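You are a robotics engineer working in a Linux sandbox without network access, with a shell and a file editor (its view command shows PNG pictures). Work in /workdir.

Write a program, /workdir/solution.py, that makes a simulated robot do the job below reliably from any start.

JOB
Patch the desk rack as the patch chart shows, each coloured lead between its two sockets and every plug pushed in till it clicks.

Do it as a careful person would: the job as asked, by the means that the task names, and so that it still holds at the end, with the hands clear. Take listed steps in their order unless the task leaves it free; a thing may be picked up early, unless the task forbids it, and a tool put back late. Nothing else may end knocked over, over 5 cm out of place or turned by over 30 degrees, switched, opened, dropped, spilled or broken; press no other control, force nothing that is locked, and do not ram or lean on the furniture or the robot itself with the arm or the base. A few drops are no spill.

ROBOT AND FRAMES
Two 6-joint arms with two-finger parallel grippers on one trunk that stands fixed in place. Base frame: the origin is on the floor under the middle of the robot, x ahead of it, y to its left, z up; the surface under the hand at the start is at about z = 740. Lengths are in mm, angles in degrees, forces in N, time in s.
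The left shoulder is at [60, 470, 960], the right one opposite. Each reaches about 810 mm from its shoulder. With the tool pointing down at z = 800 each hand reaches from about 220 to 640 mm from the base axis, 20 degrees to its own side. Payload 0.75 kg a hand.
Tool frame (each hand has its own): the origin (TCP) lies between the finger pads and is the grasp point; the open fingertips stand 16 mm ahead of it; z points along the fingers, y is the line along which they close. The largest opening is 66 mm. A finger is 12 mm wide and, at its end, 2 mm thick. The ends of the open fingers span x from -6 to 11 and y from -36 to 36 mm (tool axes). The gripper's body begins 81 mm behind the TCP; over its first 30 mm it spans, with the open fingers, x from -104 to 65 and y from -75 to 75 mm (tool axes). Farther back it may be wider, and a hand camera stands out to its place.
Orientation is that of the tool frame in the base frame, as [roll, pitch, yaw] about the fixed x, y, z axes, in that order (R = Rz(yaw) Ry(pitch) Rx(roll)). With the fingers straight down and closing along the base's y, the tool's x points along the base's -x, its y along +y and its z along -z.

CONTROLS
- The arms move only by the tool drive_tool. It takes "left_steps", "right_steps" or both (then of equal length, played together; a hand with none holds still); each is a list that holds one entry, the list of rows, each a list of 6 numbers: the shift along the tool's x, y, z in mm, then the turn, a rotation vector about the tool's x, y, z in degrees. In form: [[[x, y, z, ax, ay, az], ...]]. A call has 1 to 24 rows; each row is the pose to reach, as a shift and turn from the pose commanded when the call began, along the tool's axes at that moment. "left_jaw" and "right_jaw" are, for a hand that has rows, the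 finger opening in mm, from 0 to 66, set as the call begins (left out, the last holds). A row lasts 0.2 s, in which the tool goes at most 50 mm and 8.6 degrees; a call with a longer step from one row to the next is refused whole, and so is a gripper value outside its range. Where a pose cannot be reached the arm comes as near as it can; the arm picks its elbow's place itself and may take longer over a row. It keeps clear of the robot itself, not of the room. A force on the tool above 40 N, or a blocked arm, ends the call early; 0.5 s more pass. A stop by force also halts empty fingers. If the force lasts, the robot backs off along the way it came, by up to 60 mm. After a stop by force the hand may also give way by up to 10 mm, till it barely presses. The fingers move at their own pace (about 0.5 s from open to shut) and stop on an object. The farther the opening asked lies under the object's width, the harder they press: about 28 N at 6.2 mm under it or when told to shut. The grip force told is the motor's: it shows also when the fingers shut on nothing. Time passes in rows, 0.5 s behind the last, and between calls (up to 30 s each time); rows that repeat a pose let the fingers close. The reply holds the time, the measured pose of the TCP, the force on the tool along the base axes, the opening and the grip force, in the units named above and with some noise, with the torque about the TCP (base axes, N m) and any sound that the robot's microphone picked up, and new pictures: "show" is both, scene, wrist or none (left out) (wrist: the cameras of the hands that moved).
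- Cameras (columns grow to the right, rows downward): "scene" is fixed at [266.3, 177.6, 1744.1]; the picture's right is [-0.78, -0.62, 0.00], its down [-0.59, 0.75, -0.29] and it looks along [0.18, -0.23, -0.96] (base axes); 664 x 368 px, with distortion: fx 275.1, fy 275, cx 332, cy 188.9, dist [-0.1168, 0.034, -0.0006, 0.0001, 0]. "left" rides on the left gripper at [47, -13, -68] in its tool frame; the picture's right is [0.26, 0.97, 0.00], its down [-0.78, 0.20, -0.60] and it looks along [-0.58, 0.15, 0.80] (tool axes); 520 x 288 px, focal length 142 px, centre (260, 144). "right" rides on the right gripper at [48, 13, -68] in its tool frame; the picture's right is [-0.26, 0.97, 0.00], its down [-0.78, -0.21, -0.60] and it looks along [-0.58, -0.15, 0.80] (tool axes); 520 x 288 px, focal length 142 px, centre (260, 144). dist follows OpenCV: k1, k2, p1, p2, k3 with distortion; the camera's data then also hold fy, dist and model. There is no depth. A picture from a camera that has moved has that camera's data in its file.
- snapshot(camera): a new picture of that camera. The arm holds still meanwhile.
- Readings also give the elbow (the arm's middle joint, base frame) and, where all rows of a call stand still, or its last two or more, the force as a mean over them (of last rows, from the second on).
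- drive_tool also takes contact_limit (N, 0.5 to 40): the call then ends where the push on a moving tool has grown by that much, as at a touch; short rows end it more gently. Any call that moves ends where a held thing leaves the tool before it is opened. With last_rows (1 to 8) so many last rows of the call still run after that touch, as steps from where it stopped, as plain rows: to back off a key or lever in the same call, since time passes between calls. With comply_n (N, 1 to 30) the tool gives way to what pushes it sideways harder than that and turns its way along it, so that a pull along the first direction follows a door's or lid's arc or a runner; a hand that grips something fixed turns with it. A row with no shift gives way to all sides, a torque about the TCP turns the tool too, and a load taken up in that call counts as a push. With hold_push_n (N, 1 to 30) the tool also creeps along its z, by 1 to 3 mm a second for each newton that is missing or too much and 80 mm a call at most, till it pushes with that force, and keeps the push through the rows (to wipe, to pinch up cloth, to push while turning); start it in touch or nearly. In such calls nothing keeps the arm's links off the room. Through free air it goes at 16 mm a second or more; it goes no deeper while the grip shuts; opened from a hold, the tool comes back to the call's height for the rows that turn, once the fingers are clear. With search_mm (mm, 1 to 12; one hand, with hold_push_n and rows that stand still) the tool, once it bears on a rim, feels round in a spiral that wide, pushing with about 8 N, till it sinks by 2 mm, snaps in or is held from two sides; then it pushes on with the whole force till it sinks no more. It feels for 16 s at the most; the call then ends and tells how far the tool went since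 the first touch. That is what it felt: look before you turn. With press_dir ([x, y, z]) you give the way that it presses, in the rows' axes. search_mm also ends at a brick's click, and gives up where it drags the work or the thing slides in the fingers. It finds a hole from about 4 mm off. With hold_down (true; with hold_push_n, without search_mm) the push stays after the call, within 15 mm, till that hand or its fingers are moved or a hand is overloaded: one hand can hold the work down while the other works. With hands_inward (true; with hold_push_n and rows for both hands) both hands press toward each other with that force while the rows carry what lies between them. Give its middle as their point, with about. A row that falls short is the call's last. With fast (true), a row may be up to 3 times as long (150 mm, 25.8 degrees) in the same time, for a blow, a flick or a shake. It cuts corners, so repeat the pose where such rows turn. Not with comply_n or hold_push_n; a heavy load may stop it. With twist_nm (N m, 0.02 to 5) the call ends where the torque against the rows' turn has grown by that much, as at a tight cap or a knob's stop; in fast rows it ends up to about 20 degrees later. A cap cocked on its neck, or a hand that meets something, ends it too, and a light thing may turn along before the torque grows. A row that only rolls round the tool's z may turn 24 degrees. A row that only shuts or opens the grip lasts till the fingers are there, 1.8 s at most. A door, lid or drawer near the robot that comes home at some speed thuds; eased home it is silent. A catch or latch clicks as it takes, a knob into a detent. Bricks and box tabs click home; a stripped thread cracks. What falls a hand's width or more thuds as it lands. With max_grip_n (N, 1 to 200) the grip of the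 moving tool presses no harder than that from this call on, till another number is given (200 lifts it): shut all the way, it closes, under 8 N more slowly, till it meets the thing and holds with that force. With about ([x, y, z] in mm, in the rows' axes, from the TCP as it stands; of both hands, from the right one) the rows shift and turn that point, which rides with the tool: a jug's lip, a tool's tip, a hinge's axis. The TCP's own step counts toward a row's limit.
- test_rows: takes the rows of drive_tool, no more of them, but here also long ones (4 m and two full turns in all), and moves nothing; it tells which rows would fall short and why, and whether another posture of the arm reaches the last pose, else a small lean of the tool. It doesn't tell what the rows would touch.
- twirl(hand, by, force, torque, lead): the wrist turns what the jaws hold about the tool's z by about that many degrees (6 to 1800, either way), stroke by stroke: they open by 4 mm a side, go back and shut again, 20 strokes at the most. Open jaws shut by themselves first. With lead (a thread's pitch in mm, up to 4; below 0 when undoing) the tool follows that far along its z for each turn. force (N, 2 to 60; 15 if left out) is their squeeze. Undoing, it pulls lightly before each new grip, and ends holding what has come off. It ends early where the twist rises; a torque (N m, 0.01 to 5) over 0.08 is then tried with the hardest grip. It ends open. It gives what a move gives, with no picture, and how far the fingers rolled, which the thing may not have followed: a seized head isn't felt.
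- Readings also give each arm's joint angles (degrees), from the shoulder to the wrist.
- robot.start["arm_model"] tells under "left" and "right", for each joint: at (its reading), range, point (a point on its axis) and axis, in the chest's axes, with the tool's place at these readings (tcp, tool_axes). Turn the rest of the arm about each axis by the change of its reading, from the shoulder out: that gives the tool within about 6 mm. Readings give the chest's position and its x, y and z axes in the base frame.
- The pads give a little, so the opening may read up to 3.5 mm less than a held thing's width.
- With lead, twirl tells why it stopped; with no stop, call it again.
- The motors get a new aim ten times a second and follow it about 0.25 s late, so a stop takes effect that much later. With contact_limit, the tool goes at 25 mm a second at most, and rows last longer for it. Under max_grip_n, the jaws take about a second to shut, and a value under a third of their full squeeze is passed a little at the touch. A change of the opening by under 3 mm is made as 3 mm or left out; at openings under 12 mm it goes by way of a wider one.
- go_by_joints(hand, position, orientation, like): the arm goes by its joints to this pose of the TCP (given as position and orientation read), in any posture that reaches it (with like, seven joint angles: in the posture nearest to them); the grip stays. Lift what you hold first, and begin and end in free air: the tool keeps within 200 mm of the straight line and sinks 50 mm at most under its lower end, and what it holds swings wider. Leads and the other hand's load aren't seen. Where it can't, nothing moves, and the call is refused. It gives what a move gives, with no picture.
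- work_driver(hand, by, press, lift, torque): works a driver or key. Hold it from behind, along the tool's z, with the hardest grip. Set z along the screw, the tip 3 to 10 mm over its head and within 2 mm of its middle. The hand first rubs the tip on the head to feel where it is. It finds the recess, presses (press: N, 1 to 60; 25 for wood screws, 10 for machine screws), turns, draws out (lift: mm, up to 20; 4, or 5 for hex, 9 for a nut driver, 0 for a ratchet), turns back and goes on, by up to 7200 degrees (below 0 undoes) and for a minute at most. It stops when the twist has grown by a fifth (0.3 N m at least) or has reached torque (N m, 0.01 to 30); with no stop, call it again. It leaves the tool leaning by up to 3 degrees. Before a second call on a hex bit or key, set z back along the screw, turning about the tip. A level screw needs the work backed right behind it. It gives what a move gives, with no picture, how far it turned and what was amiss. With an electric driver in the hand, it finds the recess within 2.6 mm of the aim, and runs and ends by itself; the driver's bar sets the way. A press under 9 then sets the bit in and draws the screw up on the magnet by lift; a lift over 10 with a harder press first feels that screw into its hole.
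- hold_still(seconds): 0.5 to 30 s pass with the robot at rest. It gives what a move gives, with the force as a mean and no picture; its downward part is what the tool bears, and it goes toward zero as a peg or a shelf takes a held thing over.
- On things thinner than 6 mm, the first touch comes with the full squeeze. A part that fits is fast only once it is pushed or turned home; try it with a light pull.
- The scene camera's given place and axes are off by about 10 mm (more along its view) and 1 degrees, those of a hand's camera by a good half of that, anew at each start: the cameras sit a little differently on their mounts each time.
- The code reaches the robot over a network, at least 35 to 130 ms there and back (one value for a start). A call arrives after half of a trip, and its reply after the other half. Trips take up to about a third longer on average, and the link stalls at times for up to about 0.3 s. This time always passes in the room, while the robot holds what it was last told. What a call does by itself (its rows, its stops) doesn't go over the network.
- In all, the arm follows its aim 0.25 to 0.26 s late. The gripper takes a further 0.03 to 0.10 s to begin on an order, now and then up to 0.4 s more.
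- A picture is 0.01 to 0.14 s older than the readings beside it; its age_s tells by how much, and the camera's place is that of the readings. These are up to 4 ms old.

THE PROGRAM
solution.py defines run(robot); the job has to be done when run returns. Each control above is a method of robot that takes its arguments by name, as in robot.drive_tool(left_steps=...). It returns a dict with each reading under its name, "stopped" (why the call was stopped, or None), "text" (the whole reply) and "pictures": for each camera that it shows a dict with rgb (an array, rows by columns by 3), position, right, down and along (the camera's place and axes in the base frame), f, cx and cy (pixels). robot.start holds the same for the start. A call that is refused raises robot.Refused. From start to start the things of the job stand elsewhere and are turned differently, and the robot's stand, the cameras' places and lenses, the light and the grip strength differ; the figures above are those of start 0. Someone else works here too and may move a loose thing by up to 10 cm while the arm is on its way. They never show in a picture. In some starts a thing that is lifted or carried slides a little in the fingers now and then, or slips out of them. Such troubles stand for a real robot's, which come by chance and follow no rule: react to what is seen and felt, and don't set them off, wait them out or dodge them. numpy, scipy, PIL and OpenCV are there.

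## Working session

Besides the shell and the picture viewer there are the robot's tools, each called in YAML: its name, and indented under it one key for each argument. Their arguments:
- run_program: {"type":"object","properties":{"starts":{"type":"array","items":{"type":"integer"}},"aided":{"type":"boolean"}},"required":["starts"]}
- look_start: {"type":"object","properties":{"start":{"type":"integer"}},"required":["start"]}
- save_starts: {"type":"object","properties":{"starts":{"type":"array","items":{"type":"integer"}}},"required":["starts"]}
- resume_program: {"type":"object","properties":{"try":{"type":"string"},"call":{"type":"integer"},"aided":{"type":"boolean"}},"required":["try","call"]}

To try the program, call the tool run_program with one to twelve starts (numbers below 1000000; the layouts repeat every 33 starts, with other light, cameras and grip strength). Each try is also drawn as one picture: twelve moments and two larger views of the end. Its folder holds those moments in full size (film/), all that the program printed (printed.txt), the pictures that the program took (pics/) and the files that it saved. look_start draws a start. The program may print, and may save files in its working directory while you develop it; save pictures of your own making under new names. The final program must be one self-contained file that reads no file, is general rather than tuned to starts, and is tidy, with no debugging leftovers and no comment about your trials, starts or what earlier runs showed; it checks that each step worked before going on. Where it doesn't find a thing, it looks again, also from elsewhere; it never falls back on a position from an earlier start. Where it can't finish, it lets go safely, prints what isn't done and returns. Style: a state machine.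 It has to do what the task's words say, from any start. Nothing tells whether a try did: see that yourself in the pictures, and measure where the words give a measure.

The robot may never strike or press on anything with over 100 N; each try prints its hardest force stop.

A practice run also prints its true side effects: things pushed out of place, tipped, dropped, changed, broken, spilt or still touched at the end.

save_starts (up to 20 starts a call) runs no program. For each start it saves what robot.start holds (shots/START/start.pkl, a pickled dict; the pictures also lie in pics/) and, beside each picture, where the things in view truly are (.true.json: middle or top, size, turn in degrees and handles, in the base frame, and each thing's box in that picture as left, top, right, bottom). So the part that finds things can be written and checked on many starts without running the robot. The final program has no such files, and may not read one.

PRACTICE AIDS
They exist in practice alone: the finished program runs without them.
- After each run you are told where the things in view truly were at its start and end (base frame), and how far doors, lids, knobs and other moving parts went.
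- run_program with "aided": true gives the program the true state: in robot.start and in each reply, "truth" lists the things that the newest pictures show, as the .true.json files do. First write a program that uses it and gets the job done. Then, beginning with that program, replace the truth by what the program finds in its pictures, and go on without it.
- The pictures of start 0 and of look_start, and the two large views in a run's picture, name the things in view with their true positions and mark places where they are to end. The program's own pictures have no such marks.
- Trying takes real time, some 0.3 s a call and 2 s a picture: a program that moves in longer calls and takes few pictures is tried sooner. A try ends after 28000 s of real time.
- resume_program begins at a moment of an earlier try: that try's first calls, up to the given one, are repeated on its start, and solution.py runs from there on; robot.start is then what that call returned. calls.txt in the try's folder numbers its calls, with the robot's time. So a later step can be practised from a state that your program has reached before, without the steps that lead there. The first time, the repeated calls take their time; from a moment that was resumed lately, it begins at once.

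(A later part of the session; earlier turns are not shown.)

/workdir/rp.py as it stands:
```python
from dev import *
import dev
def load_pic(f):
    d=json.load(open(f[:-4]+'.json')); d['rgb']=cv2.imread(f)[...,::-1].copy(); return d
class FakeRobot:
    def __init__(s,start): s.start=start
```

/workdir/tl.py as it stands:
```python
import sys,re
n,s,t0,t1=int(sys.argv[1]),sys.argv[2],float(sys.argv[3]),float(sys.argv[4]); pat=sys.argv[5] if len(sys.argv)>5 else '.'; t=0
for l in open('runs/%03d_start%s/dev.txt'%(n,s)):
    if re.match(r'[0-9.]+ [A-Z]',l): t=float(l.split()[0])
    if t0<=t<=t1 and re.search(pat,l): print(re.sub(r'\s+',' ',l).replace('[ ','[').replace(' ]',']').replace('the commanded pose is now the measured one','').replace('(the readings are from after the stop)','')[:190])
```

```bash
cd /workdir && python tl.py 11 7 590 700 | cut -c1-175; python lg.py 11 7 "113,114,115,116,118,119,121,122,125" 3 1.0
```

```text
597.0 GRASP right blue->5 cost 3.86 behind 66 direct True at [-3.39 -141.35] yaw -10 
 see 114 (28, 0.33) blue like 0.94 65 tip [-3.89 -141.36 6.68] ax [-10.19 -1.19] inhand [51.64 3.42 58.29] [0.26 31.33] w 24.4 
 see 115 (23, 0.42) blue like 0.96 77 tip [-3.87 -141.53 6.48] ax [-10.41 -1.55] inhand [58.88 -0.58 44.24] [0.47 31.57] w 24.4 
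606.3 LIFT 
 way_up [-15 0 0] bite 7.4 
 see 116 (30, 0.3) blue like 0.96 73 tip [-22.01 -142.19 52.11] ax [-9.48 0.48] inhand [60.48 0.02 41.43] [0.04 29.2] w 12.5 
609.3 CARRY 
609.3 LAY_DOWN 
614.6 WITHDRAW 
619.2 SURVEY 
 loose [117, 118] b(-5,-30,21) g(-51,-276,-44) 
625.5 APPROACH right blue->5 cost 11.55 behind 96 direct False at [-4.78 -30.35] yaw 21 
 see 119 (7, 0.2) blue like 0.50 46 tip [-4.63 -27.39 7.02] ax [23.35 -0.71] inhand [87.82 -6.02 84.29] [-2.3 10.63] w 66.0 
 see 119 (7, 0.2) blue like 0.50 47 tip [-4.66 -27.36 7.03] ax [23.42 -0.87] inhand [87.8 -6.06 84.28] [-2.37 10.8] w 66.0 
 see 119 (7, 0.2) blue like 0.50 46 tip [-4.68 -27.43 7.04] ax [23.39 -1.2] inhand [87.76 -5.99 84.26] [-2.35 11.13] w 66.0 
 see 119 (7, 0.2) blue like 0.43 29 tip [-7.9 -31.96 33.59] ax [24.98 2.68] inhand [87.77 -2.88 57.31] [-3.92 7.23] w 66.0 
 see 119 (7, 0.2) blue like 0.40 28 tip [-2.59 -33.19 37.18] ax [19.17 12.8] inhand [92.84 0.18 54.56] [1.85 -2.98] w 66.0 
634.8 SURVEY 
 loose [120, 121] b(-4,-24,25) g(-50,-275,-42) 
642.4 APPROACH right blue->5 cost 12.28 behind 96 direct False at [-4.21 -24.44] yaw 25 
 see 122 (18, 0.29) blue like 0.48 48 tip [-5.8 -27.34 5.51] ax [22.91 -1.13] inhand [67.86 3.7 96.72] [1.69 24.59] w 66.0 
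 see 122 (18, 0.29) blue like 0.49 48 tip [-5.81 -27.37 5.51] ax [22.87 -1.2] inhand [67.84 3.72 96.71] [1.73 24.66] w 66.0 
 see 122 (18, 0.29) blue like 0.48 48 tip [-5.9 -27.41 5.61] ax [22.91 -1.55] inhand [67.79 3.72 96.58] [1.69 25.01] w 66.0 
 see 122 (18, 0.29) blue like 0.43 35 tip [-5.52 -29.77 22.01] ax [21.16 9.34] inhand [73.73 6.06 81.28] [3.42 14.06] w 66.0 
 see 122 (18, 0.29) blue like 0.38 36 tip [-6.48 -35.67 45.29] ax [17.31 16.52] inhand [79.93 11.09 58.62] [7.01 6.58] w 66.0 
651.4 SURVEY 
 loose [123, 124] b(24,-3,30) g(-51,-275,-42) 
658.6 APPROACH right green->11 cost 5.69 behind 66 direct True at [-50.69 -275.47] yaw -42 
 see 125 (23, 0.35) green like 0.25 53 tip [-52.54 -276.71 8.] ax [-44.73 1.27] inhand [31.98 0.45 89.84] [1.8 28.51] w 66.0 
 see 125 (23, 0.35) green like 0.33 30 tip [-75.91 -246.02 11.38] ax [-31.99 -9.18] inhand [0.67 -6.11 68.03] [-10.73 39.18] w 66.0 
 see 125 (23, 0.35) green like 0.30 33 tip [-71.08 -238.53 12.37] ax [-24.98 -6.66] inhand [-0.21 -14.88 66.41] [-17.53 36.82] w 66.0 
 see 125 (23, 0.35) green like 0.32 33 tip [-77.38 -249.92 34.45] ax [-34.79 6.5] inhand [13.5 -2.28 48.79] [-8.07 23.21] w 66.0 
 see 125 (23, 0.35) green like 0.28 30 tip [-77.4 -252.66 50.3] ax [-35.93 12.53] inhand [22.98 -0.28 35.95] [-6.83 17.07] w 66.0 
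664.5 SURVEY 
 loose [126, 127] b(24,-6,29) g(-51,-275,-42) 
670.2 APPROACH right green->11 cost 4.68 behind 72 direct True at [-50.79 -275.34] yaw -42 
 see 128 (30, 0.41) green like 0.28 57 tip [-52.07 -276.31 6.86] ax [-44.32 0.06] inhand [39.43 0.58 91.57] [1.65 29.65] w 66.0 
676.0 SURVEY 
 loose [129, 130] b(24,-4,29) g(-113,-150,31) 
681.3 APPROACH right green->11 cost 0.83 behind 42 direct True at [-113.4 -150.25] yaw 31 
 see 131 (0, 0.0) green like 0.07 16 tip [-105.43 -161.15 6.84] ax [19.57 -0.81] inhand [19.91 14.55 77.4] [11.44 24.92] w 66.0 
686.5 SURVEY 
 loose [132, 133, 134, 135, 136, 137] b(-6,-25,25) g(-22,-295,-43) 
```

View /workdir/tmp/m.png

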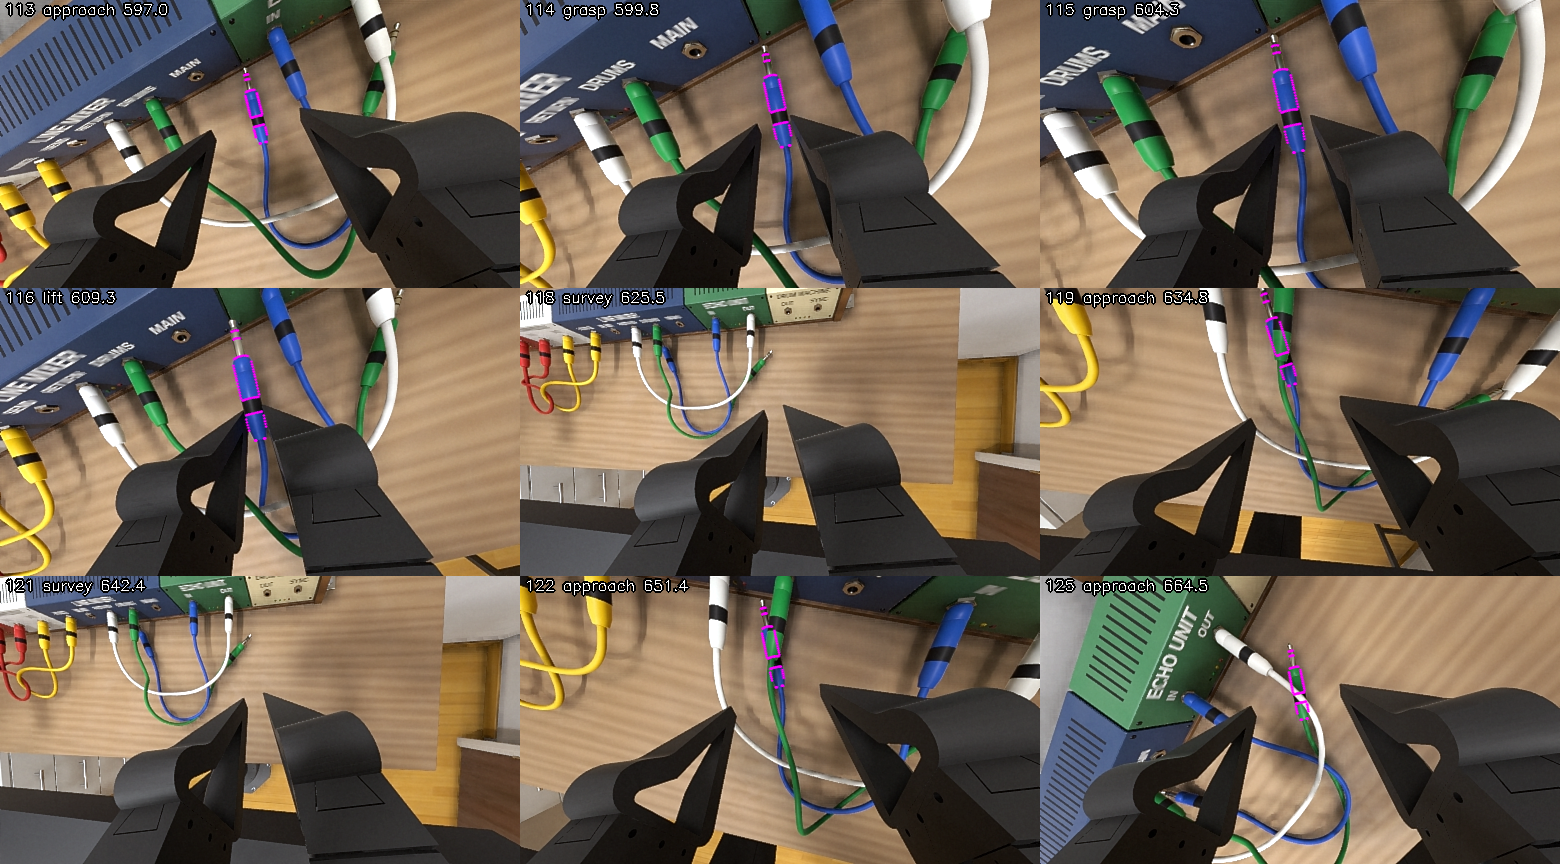

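```bash
cd /workdir && python tl.py 11 0 0 2000 'FAIL' | wc -l; grep -B5 "don't get down" runs/011_start0/dev.txt | grep -v "^--" | sed 's/  */ /g' | cut -c1-170 | sed -n 1,24p; for s in 9 17 19 1 7; do echo S$s; grep -B3 "don't get down" runs/011_start$s/dev.txt | grep -E "GRASP|see" | sed 's/  */ /g' | awk 'NR%3!=2' | cut -c1-150 | head -6; done
```

```text
11
519.9 APPROACH left yellow->3 cost 0.59 behind 42 direct True at [-48.95 252.99] yaw -22
 see 102 (20, 0.36) yellow like 0.82 75 tip [-49.14 253.28 9.35] ax [-21.9 4.77] inhand [22.8 -0.2 74.04] [-0.53 18.89] w 66.0
523.8 GRASP left yellow->3 cost 0.58 behind 42 direct True at [-49.14 253.28] yaw -22
 see 103 (0, 0.0) yellow like 0.88 72 tip [-49.44 252.92 7.26] ax [-22.41 0.26] inhand [33.55 0.15 42.68] [ 0.44 23.93] w 24.1
 see 104 (0, 0.0) yellow like 0.91 71 tip [-49.44 252.56 7.62] ax [-22.75 0.36] inhand [33.3 -1.6 32.09] [ 0.38 24.8 ] w 24.1
 FAIL the fingers don't get down round it
540.5 APPROACH left yellow->3 cost 2.27 behind 72 direct True at [-48.96 253.1 ] yaw -22
 see 107 (0, 0.0) yellow like 0.88 71 tip [-49.11 253.05 7.29] ax [-22.78 2.08] inhand [48.06 7.25 90.55] [ 0.22 21.78] w 66.0
544.4 GRASP left yellow->3 cost 4.11 behind 49 direct True at [-49.11 253.05] yaw -23
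 see 108 (0, 0.0) yellow like 0.85 75 tip [-49.16 253.09 7.5 ] ax [-22.69 1.1 ] inhand [41.31 0.28 44.09] [-0.2 22.94] w 23.8
 see 109 (0, 0.0) yellow like 0.87 76 tip [-45.93 253.52 7.27] ax [-22.13 0.55] inhand [45.04 -3.02 34.68] [-0.7 24.13] w 23.5
 FAIL the fingers don't get down round it
612.1 APPROACH left yellow->4 cost 11.28 behind 96 direct False at [ -5.56 202.5 ] yaw 24
 see 122 (31, 0.28) yellow like 0.70 60 tip [ -5.47 204.8 6.19] ax [25.13 1.98] inhand [ 69.31 -2.1 103.41] [-0.57 22.18] w 66.0
616.7 GRASP left yellow->4 cost 11.84 behind 96 direct False at [ -5.47 204.8 ] yaw 25
 see 123 (25, 0.27) yellow like 0.74 53 tip [ -6.04 204.85 6.09] ax [25.34 -0.16] inhand [78.76 -2.18 68. ] [-0.25 24.58] w 24.1
 see 124 (22, 0.26) yellow like 0.80 53 tip [ -5.93 204.69 5.01] ax [25.27 -1.51] inhand [79.9 -6.71 62.59] [-0.12 26.38] w 24.1
 FAIL the fingers don't get down round it
 see 127 (26, 0.27) yellow like 0.54 42 tip [-89.32 175.35 23.04] ax [-179.57 -3.57] inhand [-4.67 -8.9 48.32] [ -23.83 -160.09] w 66.0
 see 127 (26, 0.27) yellow like 0.52 37 tip [-92.85 175.99 34.67] ax [179.94 2.08] inhand [ -2.64 -11.01 36.51] [ -24.31 -153.87] w 66.0
638.9 GRASP left yellow->4 cost 17.04 behind 96 direct False at [ -5. 205.13] yaw 26
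 see 128 (25, 0.23) yellow like 0.78 55 tip [ -6.05 204.86 5.32] ax [25.66 -0.61] inhand [91.29 -0.75 47. ] [-0.07 11.03] w 23.8
 see 129 (22, 0.2) yellow like 0.80 51 tip [ -5.86 205.18 4.8 ] ax [26.27 -0.9 ] inhand [90.68 -5.2 41.7 ] [-0.67 11.76] w 24.1
 FAIL the fingers don't get down round it
S9
399.9 GRASP left red->2 cost 4.61 behind 49 direct True at [-44.29 95.3 ] yaw 19
 see 82 (21, 0.38) red like 0.07 18 tip [-42.75 95.09 8.48] ax [18.05 -0.2 ] inhand [37.33 -4.58 44.28] [ 0.82 31.15] w 24.7
476.9 GRASP left red->1 cost 0.37 behind 42 direct True at [-54.6 133.47] yaw -17
 see 97 (0, 0.0) red like 0.65 64 tip [-55.58 134.75 7.27] ax [-16.51 -0.5 ] inhand [33.75 -5.83 32.25] [-1.12 25.56] w 24.2
500.2 GRASP left red->1 cost 4.27 behind 49 direct True at [-54.87 135.12] yaw -16
 see 102 (0, 0.0) red like 0.74 70 tip [-54.47 133.97 7.82] ax [-16.48 0.08] inhand [39.82 -1.16 36.46] [ 0.59 25.08] w 24.0
S17
273.1 GRASP left yellow->4 cost 5.15 behind 72 direct True at [ -3.12 184.19] yaw 20
 see 55 (27, 0.61) yellow like 0.66 57 tip [ -3.81 184.43 4.11] ax [20.75 -2.11] inhand [55.08 -0.77 66.06] [ 0.42 33.08] w 25.5
661.0 GRASP left yellow->4 cost 9.41 behind 72 direct True at [ -4.07 185.91] yaw 22
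 see 125 (22, 0.47) yellow like 0.65 55 tip [ -3.51 184.27 5.32] ax [20.58 -0.88] inhand [57.38 -0.7 64.4 ] [ 0.12 31.92] w 26.3
S19
535.5 GRASP left yellow->3 cost 5.57 behind 42 direct True at [-99.27 286.05] yaw -33
 see 97 (0, 0.0) yellow like 0.69 72 tip [-88.53 278.55 7.03] ax [-33.21 0.13] inhand [37.58 5.16 41.42] [ 0.28 25.56] w 24.1
 see 160 (0, 0.0) green like 0.63 45 tip [ -17.93 -263.05 5.78] ax [36.85 -1.99] inhand [76.29 -1.31 64.46] [-1.01 33.02] w 23.8
 see 170 (0, 0.0) green like 0.64 41 tip [ -14.95 -262.05 5.83] ax [37.77 -1.09] inhand [77.45 -0.36 64.48] [-1.09 32.01] w 24.3
S1
253.1 GRASP left yellow->3 cost 0.64 behind 66 direct True at [-66.04 298.69] yaw 46
 see 49 (26, 0.43) yellow like 0.97 76 tip [-66.17 298.83 6.5 ] ax [46.39 1.17] inhand [59.73 -1.69 45.59] [-0.68 28.71] w 24.6
S7
519.3 GRASP right blue->9 cost 1.28 behind 57 direct True at [ -66.08 -212.97] yaw -11
 see 100 (17, 0.58) blue like 0.93 72 tip [ -65.66 -210.31 9.38] ax [-9.5 2.02] inhand [49.42 0.03 40.68] [-0.65 28.6 ] w 24.1
```

```bash
cd /workdir && wc -l src/*.py devlog.py && ls && cat build.sh && ls -d runs/* 2>/dev/null | tail; ls
```

```text
  101 src/a_geometry.py
  143 src/b_picture.py
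  173 src/c_rack.py
   53 src/d_fingers.py
  231 src/e_plug.py
   68 src/f_chart.py
  106 src/g_kinematics.py
   57 src/h_errors.py
  178 src/i_arm.py
  130 src/j_grips.py
  108 src/k_plan.py
  432 src/m_job.py
   72 devlog.py
 1852 total
ba0.py
ba1.py
ba2.py
ba3.py
build.sh
cam0.py
ch0.py
ch1.py
col0.py
dev.py
devlog.py
ek.py
ev.py
ev2.py
exp1.py
exp2.py
exp3.py
exp4.py
exp5.py
f0.py
f1.py
f2.py
f3.py
fe.py
fe2.py
fv.py
ih.py
ih2.py
k1.py
k10.py
k2.py
k3.py
k4.py
k5.py
k6.py
k7.py
k8.py
k9.py
lg.py
lib0.py
mont.py
p1.py
p2.py
p3.py
p4.py
pb1.py
pics
r1.py
r2.py
r3.py
r4.py
r5.py
r6.py
r7.py
r8.py
rp.py
runs
shots
sm.py
solution.py
src
start0
t1.py
t2.py
t3.py
tl.py
tmp
v1.py
v2.py
v3.py
v4.py
v5.py
v6.py
v7.py
v8.py
v9.py
xarm.py
z1.py
#!/bin/sh
cd /workdir
if [ "$1" = final ]; then cat src/*.py > solution.py; else cat src/*.py devlog.py > solution.py; fi
python -c "import solution" && python -m pyflakes solution.py 2>/dev/null; wc -l solution.py
runs/010_start0
runs/010_start10
runs/011_start0
runs/011_start1
runs/011_start11
runs/011_start17
runs/011_start19
runs/011_start32
runs/011_start7
runs/011_start9
ba0.py
ba1.py
ba2.py
ba3.py
build.sh
cam0.py
ch0.py
ch1.py
col0.py
dev.py
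devlog.py
ek.py
ev.py
ev2.py
exp1.py
exp2.py
exp3.py
exp4.py
exp5.py
f0.py
f1.py
f2.py
f3.py
fe.py
fe2.py
fv.py
ih.py
ih2.py
k1.py
k10.py
k2.py
k3.py
k4.py
k5.py
k6.py
k7.py
k8.py
k9.py
lg.py
lib0.py
mont.py
p1.py
p2.py
p3.py
p4.py
pb1.py
pics
r1.py
r2.py
r3.py
r4.py
r5.py
r6.py
r7.py
r8.py
rp.py
runs
shots
sm.py
solution.py
src
start0
t1.py
t2.py
t3.py
tl.py
tmp
v1.py
v2.py
v3.py
v4.py
v5.py
v6.py
v7.py
v8.py
v9.py
xarm.py
z1.py
```

```bash
cd /workdir && cat src/a_geometry.py src/b_picture.py src/c_rack.py
```

```text
from collections import Counter, namedtuple
from functools import lru_cache
from itertools import product

import cv2
import numpy as np
from scipy.optimize import least_squares
from scipy.spatial.transform import Rotation

X, Y, Z = np.eye(3)
HANDS = ("left", "right")


# ---------------------------------------------------------------- geometry

def rot(vector):
    """Matrix of a rotation vector in degrees."""
    return cv2.Rodrigues(np.radians(np.asarray(vector, float)))[0]


def unrot(matrix):
    """Rotation vector in degrees of a matrix."""
    return np.degrees(Rotation.from_matrix(matrix).as_rotvec())


def unit(v):
    return v / (np.linalg.norm(v, axis=-1, keepdims=True) + 1e-12)


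def wrap(angle):
    return (angle + 180.0) % 360.0 - 180.0


def heading(yaw):
    return np.array([np.cos(np.radians(yaw)), np.sin(np.radians(yaw)), 0.0])


def yaw_of(pose):
    return np.degrees(np.arctan2(pose.R[1, 0], pose.R[0, 0]))


class Pose:
    """A rigid frame: its origin p and its axes, the columns of R."""

    def __init__(self, p, R=np.eye(3)):
        self.p = np.array(p, float)
        self.R = np.array(R, float)

    def __matmul__(self, other):
        return Pose(self.p + self.R @ other.p, self.R @ other.R)

    def __call__(self, points):
        return np.asarray(points, float) @ self.R.T + self.p

    def inv(self):
        return Pose(-self.R.T @ self.p, self.R.T)

    def moved(self, step):
        """Shifted by step[:3] and turned about its origin by step[3:]."""
        return Pose(self.p + step[:3], rot(step[3:]) @ self.R)

    def shifted(self, shift):
        return Pose(self.p + shift, self.R)

    def minus(self, other):
        """The step that moves the other pose onto this one."""
        return np.r_[self.p - other.p, unrot(self.R @ other.R.T)]


def robust_fit(residual, start, scale, prior, rounds=6):
    """Gauss-Newton with Cauchy weights and a Gaussian prior round zero (spreads or a covariance).

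    Returns the parameters, their covariance and the residuals."""
    x = np.array(start, float)
    pull = np.linalg.inv(prior if np.ndim(prior) == 2 else np.diag(np.square(prior)))
    r = residual(x)
    jacobian = np.stack([(residual(x + 0.01 * e) - r) / 0.01 for e in np.eye(len(x))], 1)
    for k in range(rounds):
        weight = 1.0 / (1.0 + (r / (scale * max(1.0, 4.0 - k))) ** 2)
        normal = jacobian.T @ (jacobian * weight[:, None]) + pull
        x -= np.linalg.solve(normal, jacobian.T @ (weight * r) + pull @ x)
        r = residual(x)
    return x, np.linalg.inv(normal), r


def best_of_swarm(score, spread, rounds=9, size=400):
    """Cross-entropy search round zero; score takes a batch of parameter rows."""
    rng = np.random.default_rng(0)
    spread = np.asarray(spread, float)
    mean, root = np.zeros(len(spread)), np.diag(spread)
    for k in range(rounds):
        swarm = mean + rng.normal(size=(size * (4 if k == 0 else 1), len(spread))) @ root.T
        swarm[0] = mean
        values = score(swarm)
        elite = swarm[np.argsort(-values)[:size // 10]]
        offsets = elite - mean
        mean = elite.mean(0)
        root = np.linalg.cholesky(0.5 * offsets.T @ offsets / len(elite)
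                                  + 0.7 * np.cov(elite.T) + np.diag(0.004 * spread) ** 2)
    return mean, float(score(mean[None])[0])


# ---------------------------------------------------------------- pictures

WOOD = np.array([180.0, 148.0, 115.0])
PAINTS = {
    "wood": [(180, 148, 115), (115, 90, 66), (75, 52, 34)],
    "dark": [(28, 27, 27), (62, 62, 64)],
    "white": [(235, 235, 235), (150, 147, 142)],
    "cream": [(228, 216, 172), (150, 135, 100)],
    "red": [(205, 55, 48), (110, 26, 22)],
    "yellow": [(240, 205, 45), (170, 135, 20)],
    "blue": [(50, 90, 210), (68, 90, 138), (36, 46, 76)],
    "green": [(50, 150, 60), (78, 148, 98), (42, 80, 48)],
}
PAINT = {name: k for k, name in enumerate(PAINTS)}
LEAD_COLOURS = ("red", "yellow", "blue", "white", "green")


def colour_features(rgb):
    rgb = np.asarray(rgb, np.float32)
    total = rgb.sum(-1) + 45.0
    r, g, b = (rgb[..., k] for k in range(3))
    return np.stack([(r - g) / total * 38.0, (b - g) / total * 30.0, np.log(total) * 3.0], -1)


class Picture:
    """A camera picture. The camera's frame (right, down, along) is pose as the robot gives it, and camera
    as it truly is in the desk frame."""

    def __init__(self, data):
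        self.rgb = np.asarray(data["rgb"], np.float32)
        axes = np.stack([data["right"], data["down"], data["along"]], 1)
        self.pose = Pose(data["position"], Rotation.from_matrix(axes).as_matrix())
        self.focal = np.array([data["f"], data.get("fy", data["f"])])
        self.centre = np.array([data["cx"], data["cy"]]) - 0.5
        self.dist = data.get("dist")
        self.size = np.array(self.rgb.shape[1::-1])
        self.blocked = np.zeros(self.rgb.shape[:2], np.uint8)
        self.rgb = self._balanced()
        self.camera = self._paints = None

    def _balanced(self):
        """The picture with the desk's wood brought to its standard colour."""
        pixels = self.rgb[::3, ::3].reshape(-1, 3) + 1.0
        ratio = np.log(pixels[:, ::2] / pixels[:, 1:2])
        lit = pixels[:, 1] > 70
        middle = np.log(WOOD[::2] / WOOD[1])
        for reach in (0.13, 0.08, 0.06):
            wood = lit & (np.abs(ratio - middle).max(1) < reach)
            if wood.mean() < 0.02:
                return self.rgb
            middle = np.median(ratio[wood], 0)
        green = np.percentile(pixels[wood, 1], 60)
        return self.rgb * (WOOD / (green * np.exp([middle[0], 0.0, middle[1]]))).astype(np.float32)

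    @property
    def paints(self):
        """For each paint, a map of how surely a pixel has it."""
        if self._paints is None:
            features = colour_features(cv2.GaussianBlur(self.rgb, (0, 0), 0.6))
            cost = np.stack([np.min([((features - colour_features(c)) ** 2).sum(-1) for c in shades], 0)
                             for shades in PAINTS.values()])
            odds = np.exp(cost.min(0) - cost)
            self._paints = (odds / odds.sum(0)).astype(np.float32)
        return self._paints

    def pixel(self, local):
        """Pixels of points given in the camera's frame."""
        depth = local[..., 2:]
        xy = local[..., :2] / np.maximum(depth, 1.0)
        if self.dist is not None:
            k1, k2, p1, p2, k3 = self.dist
            x, y = np.clip(xy[..., 0], -3, 3), np.clip(xy[..., 1], -3, 3)
            r = x * x + y * y
            grow = 1 + r * (k1 + r * (k2 + r * k3))
            xy = np.stack([x * grow + 2 * p1 * x * y + p2 * (r + 2 * x * x),
                           y * grow + p1 * (r + 2 * y * y) + 2 * p2 * x * y], -1)
        return np.where(depth > 1.0, xy * self.focal + self.centre, -1e4)

    def project(self, camera, points):
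        return self.pixel((points - camera.p) @ camera.R)

    def free(self, uv, margin=2.0):
        """Whether pixels lie in the picture and aren't hidden by the hand."""
        inside = ((uv >= margin) & (uv <= self.size - 1 - margin)).all(-1)
        col, row = np.moveaxis(np.clip(np.rint(uv), 0, self.size - 1).astype(int), -1, 0)
        return inside & (self.blocked[row, col] == 0)

    def block_fingers(self, mount):
        """Mark what the fingers hide: what is dark grey below the line through their tips."""
        a, b = self.project(mount, np.array([[10.0, -30, 17], [10, 30, 17]]))
        rows, cols = np.indices(self.blocked.shape)
        smooth = cv2.blur(self.rgb, (3, 3))
        grey = (smooth.max(-1) < 125) & (np.ptp(smooth, axis=-1) < 22)
        grey &= rows - a[1] > (cols - a[0]) * (b[1] - a[1]) / (b[0] - a[0])
        _, parts = cv2.connectedComponents(cv2.morphologyEx(grey.astype(np.uint8), cv2.MORPH_OPEN, np.ones((5, 5))))
        fingers = np.isin(parts, parts[-40:]) & (parts > 0)
        self.blocked = cv2.dilate(fingers.astype(np.uint8), np.ones((5, 5)))

    def paint_at(self, paint, uv):
        col, row = np.moveaxis(np.clip(np.rint(uv), 0, self.size - 1).astype(int), -1, 0)
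        return self.paints[paint, row, col]


def sample(image, uv):
    """Bilinear samples of an image at an array of pixels."""
    flat = np.asarray(uv, np.float32).reshape(-1, 2)
    count = len(flat)
    flat = np.concatenate([flat, np.zeros((-count % 1024, 2), np.float32)]).reshape(-1, 1024, 2)
    values = cv2.remap(image, flat, None, cv2.INTER_LINEAR, borderMode=cv2.BORDER_REPLICATE)
    return values.reshape(-1, *image.shape[2:])[:count].reshape(*uv.shape[:-1], *image.shape[2:])


def find_edges(picture, uv, normal, reach, ridge, group, breadth=1.0, known=None):
    """Search along each normal for a step in colour or, where ridge is set, a dark line.

    Steps of one group share their change of colour, unless it is known. Returns the offsets in pixels and their strengths."""
    pace = 0.5
    offsets = np.arange(-reach - 2.0, reach + 2.01, pace)
    along = normal[:, ::-1] * [1, -1]
    grid = uv[:, None] + offsets[:, None] * normal[:, None]
    breadth = np.broadcast_to(breadth, len(uv))[:, None, None]
    profile = sum(sample(picture.rgb, grid + k * breadth * along[:, None]) for k in (-1, 0, 1)) / 3
    slope = 0.5 * (profile[:, 5:-3] - profile[:, 3:-5] + profile[:, 6:-2] - profile[:, 2:-6])
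    change = profile[:, -4:].mean(1) - profile[:, :4].mean(1)
    for g in np.unique(group):
        change[group == g] = np.median(change[group == g], 0)
    if known is not None:
        change = np.where(known.any(1, keepdims=True), known, change)
    grey = profile.mean(-1)
    hollow = 0.5 * (grey[:, 1:-7] + grey[:, 7:-1]) - 0.25 * (grey[:, 3:-5] + 2 * grey[:, 4:-4] + grey[:, 5:-3])
    response = np.where(ridge[:, None], 1.5 * hollow, np.einsum("nkc,nc->nk", slope, unit(change)))
    peak = np.clip(response.argmax(1), 1, response.shape[1] - 2)
    before, best, after = (response[np.arange(len(uv)), peak + k] for k in (-1, 0, 1))
    is_peak = (best >= before) & (best >= after) & (best > 0)
    fraction = np.clip(0.5 * (after - before) / np.maximum(2 * best - before - after, 1e-6), -0.5, 0.5)
    return offsets[peak + 4] + fraction * pace, np.where(is_peak, best, 0.0)


def edge_spread(strength):
    """Standard error in pixels of an edge of this strength."""
    return np.hypot(0.25, 4.0 / np.maximum(strength, 1.0))



# ---------------------------------------------------------------- the rack
# Desk frame: origin on the desk under the middle of the rack's face, x into the rack, y to the left.

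RACK_TOP, RACK_DEPTH = 69.6, 58.9
SEAMS = np.array([391.2, 278.7, 142.15, -142.15, -278.7, -391.2])
MODULES = (("red", 335.3, 10), ("white", 210.3, 13), ("blue", 0.0, 31), ("green", -210.3, 13), ("cream", -335.3, 10))
SOCKETS = np.array([(-3.15, y, 33.85) for y in (360.2, 310.4, 244.45, 176.15, 100, 50, 0,
                                                -50, -100, -176.15, -244.45, -310.4, -360.2)])

# Kinds of marks. Two probes lie across a mark, inside and outside it (mm); its inside may be known to be dark;
# it is used from a least scale on (pixels per mm), with a worth in the search and a weight in the fit.
OUTLINE, SILL, SEAM, VENT, VENT_END, SCREW, LAMP, RIM, NUT = range(9)
INSIDE, OUTSIDE, DARK, LEAST, WORTH, WEIGHT = np.array([
    (-1.5, 1.5, 0, 0.1, 1.0, 0.75),
    (-1.5, 1.5, 1, 0.1, 1.0, 0.6),
    (-2.5, 2.5, 0, 0.2, 2.0, 0.5),
    (0.0, 3.0, 1, 0.55, 0.0, 1.0),
    (-1.5, 1.5, 1, 0.5, 0.0, 0.65),
    (0.0, 3.5, 1, 0.4, 2.0, 0.9),
    (0.0, 3.5, 0, 0.4, 1.0, 0.0),
    (-1.8, 1.7, 1, 0.45, 6.0, 0.9),
    (-2.3, 2.7, 0, 0.2, 3.0, 0.0)]).T


def rack_marks():
    """Points on the rack's marks: place, direction along and across the edge, kind, and the mark they belong to."""
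    rows = []

    def add(points, along, across, kind):
        mark = rows[-1][-1] + 1 if rows else 0
        rows.extend([*point, *a, *b, kind, mark] for point, a, b in zip(*np.broadcast_arrays(points, along, across)))

    def add_ring(centre, radius, count, kind):
        outward = np.array([rot(360 / count * k * X) @ Y for k in range(count)])
        add(centre + radius * outward, np.cross(X, outward), outward, kind)

    for (_, centre, slots), left, right in zip(MODULES, SEAMS, SEAMS[1:]):
        for ys in np.linspace(left - 8, right + 8, slots // 4 * 5).reshape(-1, 5):
            add([(-0.65, y, RACK_TOP) for y in ys], Y, X, OUTLINE)
            add([(RACK_DEPTH, y, RACK_TOP) for y in ys], Y, X, OUTLINE)
            add([(0, y, 6) for y in ys], Y, X + Z, OUTLINE)
            add([(-2.1, y, 0) for y in ys], Y, -X - Z, SILL)
        vents = centre + (np.arange(slots) - (slots - 1) / 2) * 8.01
        add([(x, y, RACK_TOP) for y in vents for x in (18, 30, 42)], X, Y, VENT)
        add([(11.9, y, RACK_TOP) for y in vents], Y, -X, VENT_END)
        add([(47.9, y, RACK_TOP) for y in vents], Y, X, VENT_END)
        for y in (left - 6.9, right + 6.9):
            for z in (11.4, 63.9):
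                add_ring((-0.5, y, z), 0, 4, SCREW)
        for y in (-12, -4, 4, 12):
            add_ring((-0.7, centre + y, 13.8), 0, 4, LAMP)
    for y in SEAMS[1:-1]:
        for half in (0, 30):
            add([(x + half, y, RACK_TOP) for x in np.linspace(5, 25, 4)], X, Y, SEAM)
            add([(0, y, z + half) for z in np.linspace(13, 33, 4)], Z, Y, SEAM)
    for socket in SOCKETS:
        add_ring(socket, 3.43, 12, RIM)
        add_ring(socket * [0.5, 1, 1], 7.5, 8, NUT)
    rows = np.array(rows)
    return rows[:, :3], rows[:, 3:6], rows[:, 6:9], rows[:, 9].astype(int), rows[:, 10].astype(int)


RACK_MARKS = rack_marks()


def search_rack(picture, desk_z):
    """Where in the base frame the rack's colours show best in a picture of the whole desk."""
    rows = []
    for (paint, _, _), left, right in zip(MODULES, SEAMS, SEAMS[1:]):
        for y in np.arange(right + 6, left - 5, 16):
            rows += [(x, y, RACK_TOP, PAINT[paint]) for x in (5, 55)]
            rows += [(-15, y, 0, PAINT["wood"]), (RACK_DEPTH + 10, y, RACK_TOP, PAINT["wood"])]
    rows = np.array(rows)
    origins = np.array([(x, y, desk_z) for x in np.arange(380, 720, 6.0) for y in np.arange(-280, 280, 6.0)])
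    uv = picture.project(picture.pose, origins[:, None] + rows[:, :3])
    return origins[np.argmax((picture.paint_at(rows[:, 3].astype(int), uv) * picture.free(uv, 0)).sum(1))]


def mark_pixels(picture, camera):
    """For each point of the marks: its pixel, its normal, its scale across the edge, and whether it can be made out."""
    points, along, across, kind, _ = RACK_MARKS
    uv = picture.project(camera, points)
    tangent = picture.project(camera, points + along) - uv
    sideways = picture.project(camera, points + across) - uv
    normal = np.where((kind == VENT_END)[:, None], unit(sideways), unit(tangent)[:, ::-1] * [1, -1])
    scale = (normal * sideways).sum(1)
    clear = (np.abs(scale) > LEAST[kind]) & ((kind != VENT_END) | (np.linalg.norm(tangent, axis=1) > 0.8))
    clear &= (points[:, 0] < 1) | (camera.p[2] > RACK_TOP + 10)
    return uv, normal * np.sign(scale)[:, None], np.abs(scale), clear


def lock_on_rack(picture, prior, cover, reach=22):
    """The step from a prior camera pose at which most marks show where they should, their worth and its share."""
    points, _, _, kind, mark = RACK_MARKS
    uv, normal, scale, clear = mark_pixels(picture, prior)
    index = np.flatnonzero(clear & (WORTH[kind] > 0) & (np.abs(uv - picture.centre) < picture.size / 2 + 10).all(1))
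    index = index[np.bincount(mark[index], minlength=mark[-1] + 1)[mark[index]] > 1]
    if len(index) < 20:
        return np.zeros(6), 0.0, 0.0
    image = np.log(cv2.GaussianBlur(picture.rgb, (0, 0), 0.7) + 15.0)
    image[picture.blocked > 0] = np.nan
    border = reach + 30
    image = np.pad(image, ((border, border), (border, border), (0, 0)), constant_values=np.nan)
    windows = np.lib.stride_tricks.sliding_window_view(image, (2 * reach + 1,) * 2, axis=(0, 1))

    def probe(offset):
        pixels = np.sign(offset[kind]) * np.clip(np.abs(offset[kind]) * scale, 2.4 * np.abs(offset / (OUTSIDE - INSIDE))[kind], 12)
        col, row = np.rint(uv + pixels[:, None] * normal + 30)[index].astype(int).T
        return windows[row, col]

    change = np.nan_to_num(probe(OUTSIDE) - probe(INSIDE))
    _, first, count = np.unique(mark[index], return_index=True, return_counts=True)
    kinds = kind[index[first]]
    change = np.add.reduceat(change, first) / np.bincount(mark)[mark[index[first]], None, None, None] ** 0.5
    change /= count[:, None, None, None] ** 0.5
    table = np.where(DARK[kinds, None, None] > 0, change.mean(1), np.sqrt((change ** 2).mean(1)))
    table = np.tanh(table / 0.5)
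    table = ((table - table.mean((1, 2), keepdims=True)) * WORTH[kinds, None, None]).astype(np.float32)

    middles = np.add.reduceat(points[index], first) / count[:, None]
    at = picture.project(prior, middles)
    slope = np.stack([(picture.project(prior.moved(0.01 * e), middles) - at) * 100 for e in np.eye(6)], 0)
    pull, flat = np.linalg.inv(cover), slope.reshape(6, -1)

    def score(steps, tables):
        cell = np.clip(np.rint(steps @ flat).astype(np.int32) + reach + 1, 0, 2 * reach + 2)
        return tables[np.arange(len(tables)), cell[..., 1::2], cell[..., 0::2]].sum(-1)

    rng = np.random.default_rng(0)
    steps = rng.normal(size=(8000, 1, 6)) @ np.linalg.cholesky(2 * cover).T
    for slack, keep in ((2, 60), (2, 40), (1, 30), (1, 20), (1, 12), (0, 8), (0, 4), (0, 1)):
        tables = np.array([cv2.dilate(t, np.ones((2 * slack + 1,) * 2)) for t in table])
        tables = np.pad(tables, ((0, 0), (1, 1), (1, 1)))
        values = score(steps, tables) - 0.15 * ((steps @ pull) * steps).sum(-1)
        order = np.argsort(-values.max(1))[:keep]
        best = steps[order, values.argmax(1)[order]]
        root = np.linalg.cholesky(np.linalg.inv(2 * pull + flat @ flat.T / len(middles) / (0.5 + 0.5 * slack) ** 2))
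        steps = best[:, None] + (rng.normal(size=(keep, 60, 6)) * np.linspace(0, 1.2, 60)[:, None]) @ root.T
    seen = WORTH[kinds] @ picture.free(picture.project(prior.moved(best[0]), middles), 0)
    value = float(score(best[0], tables))
    return best[0], value, value / (seen + 1)


def measure_rack(picture, camera, reach):
    """Edge points of the rack found near where the camera pose expects them, with their standard errors."""
    kind, mark = RACK_MARKS[3:]
    uv, normal, _, clear = mark_pixels(picture, camera)
    index = np.flatnonzero(clear & (WEIGHT[kind] > 0) & picture.free(uv, reach + 2))
    if len(index) < 10:
        return index[:0], uv[:0], normal[:0], uv[:0, 0]
    uv, normal, kind = uv[index], normal[index], kind[index]
    offset, strength = find_edges(picture, uv, normal, reach, INSIDE[kind] == 0, mark[index],
                                  np.where(np.isin(kind, (VENT_END, SCREW, RIM)), 0.3, 1.0),
                                  np.outer(DARK[kind], np.ones(3)))
    good = strength > 5
    return index[good], (uv + offset[:, None] * normal)[good], normal[good], (edge_spread(strength) / WEIGHT[kind])[good]


def track_rack(picture, prior, cover):
    """The camera's pose that best fits both the rack and the prior, its covariance, and how much agrees."""
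    step, value, share = lock_on_rack(picture, prior, 2 * cover + np.diag([1.5, 1.5, 1.5, 0.4, 0.4, 0.4]) ** 2)
    after = cover
    for reach in (2, 1.5, 1.5):
        index, found, normal, error = measure_rack(picture, prior.moved(step), reach)
        if len(index) < 15:
            return prior, cover, 0.0, 0.0
        points = RACK_MARKS[0][index]
        step, after, _ = robust_fit(
            lambda s: ((picture.project(prior.moved(s), points) - found) * normal).sum(1) / (2 * error),
            step, 0.75, cover)
    return prior.moved(step), after, value, share
```

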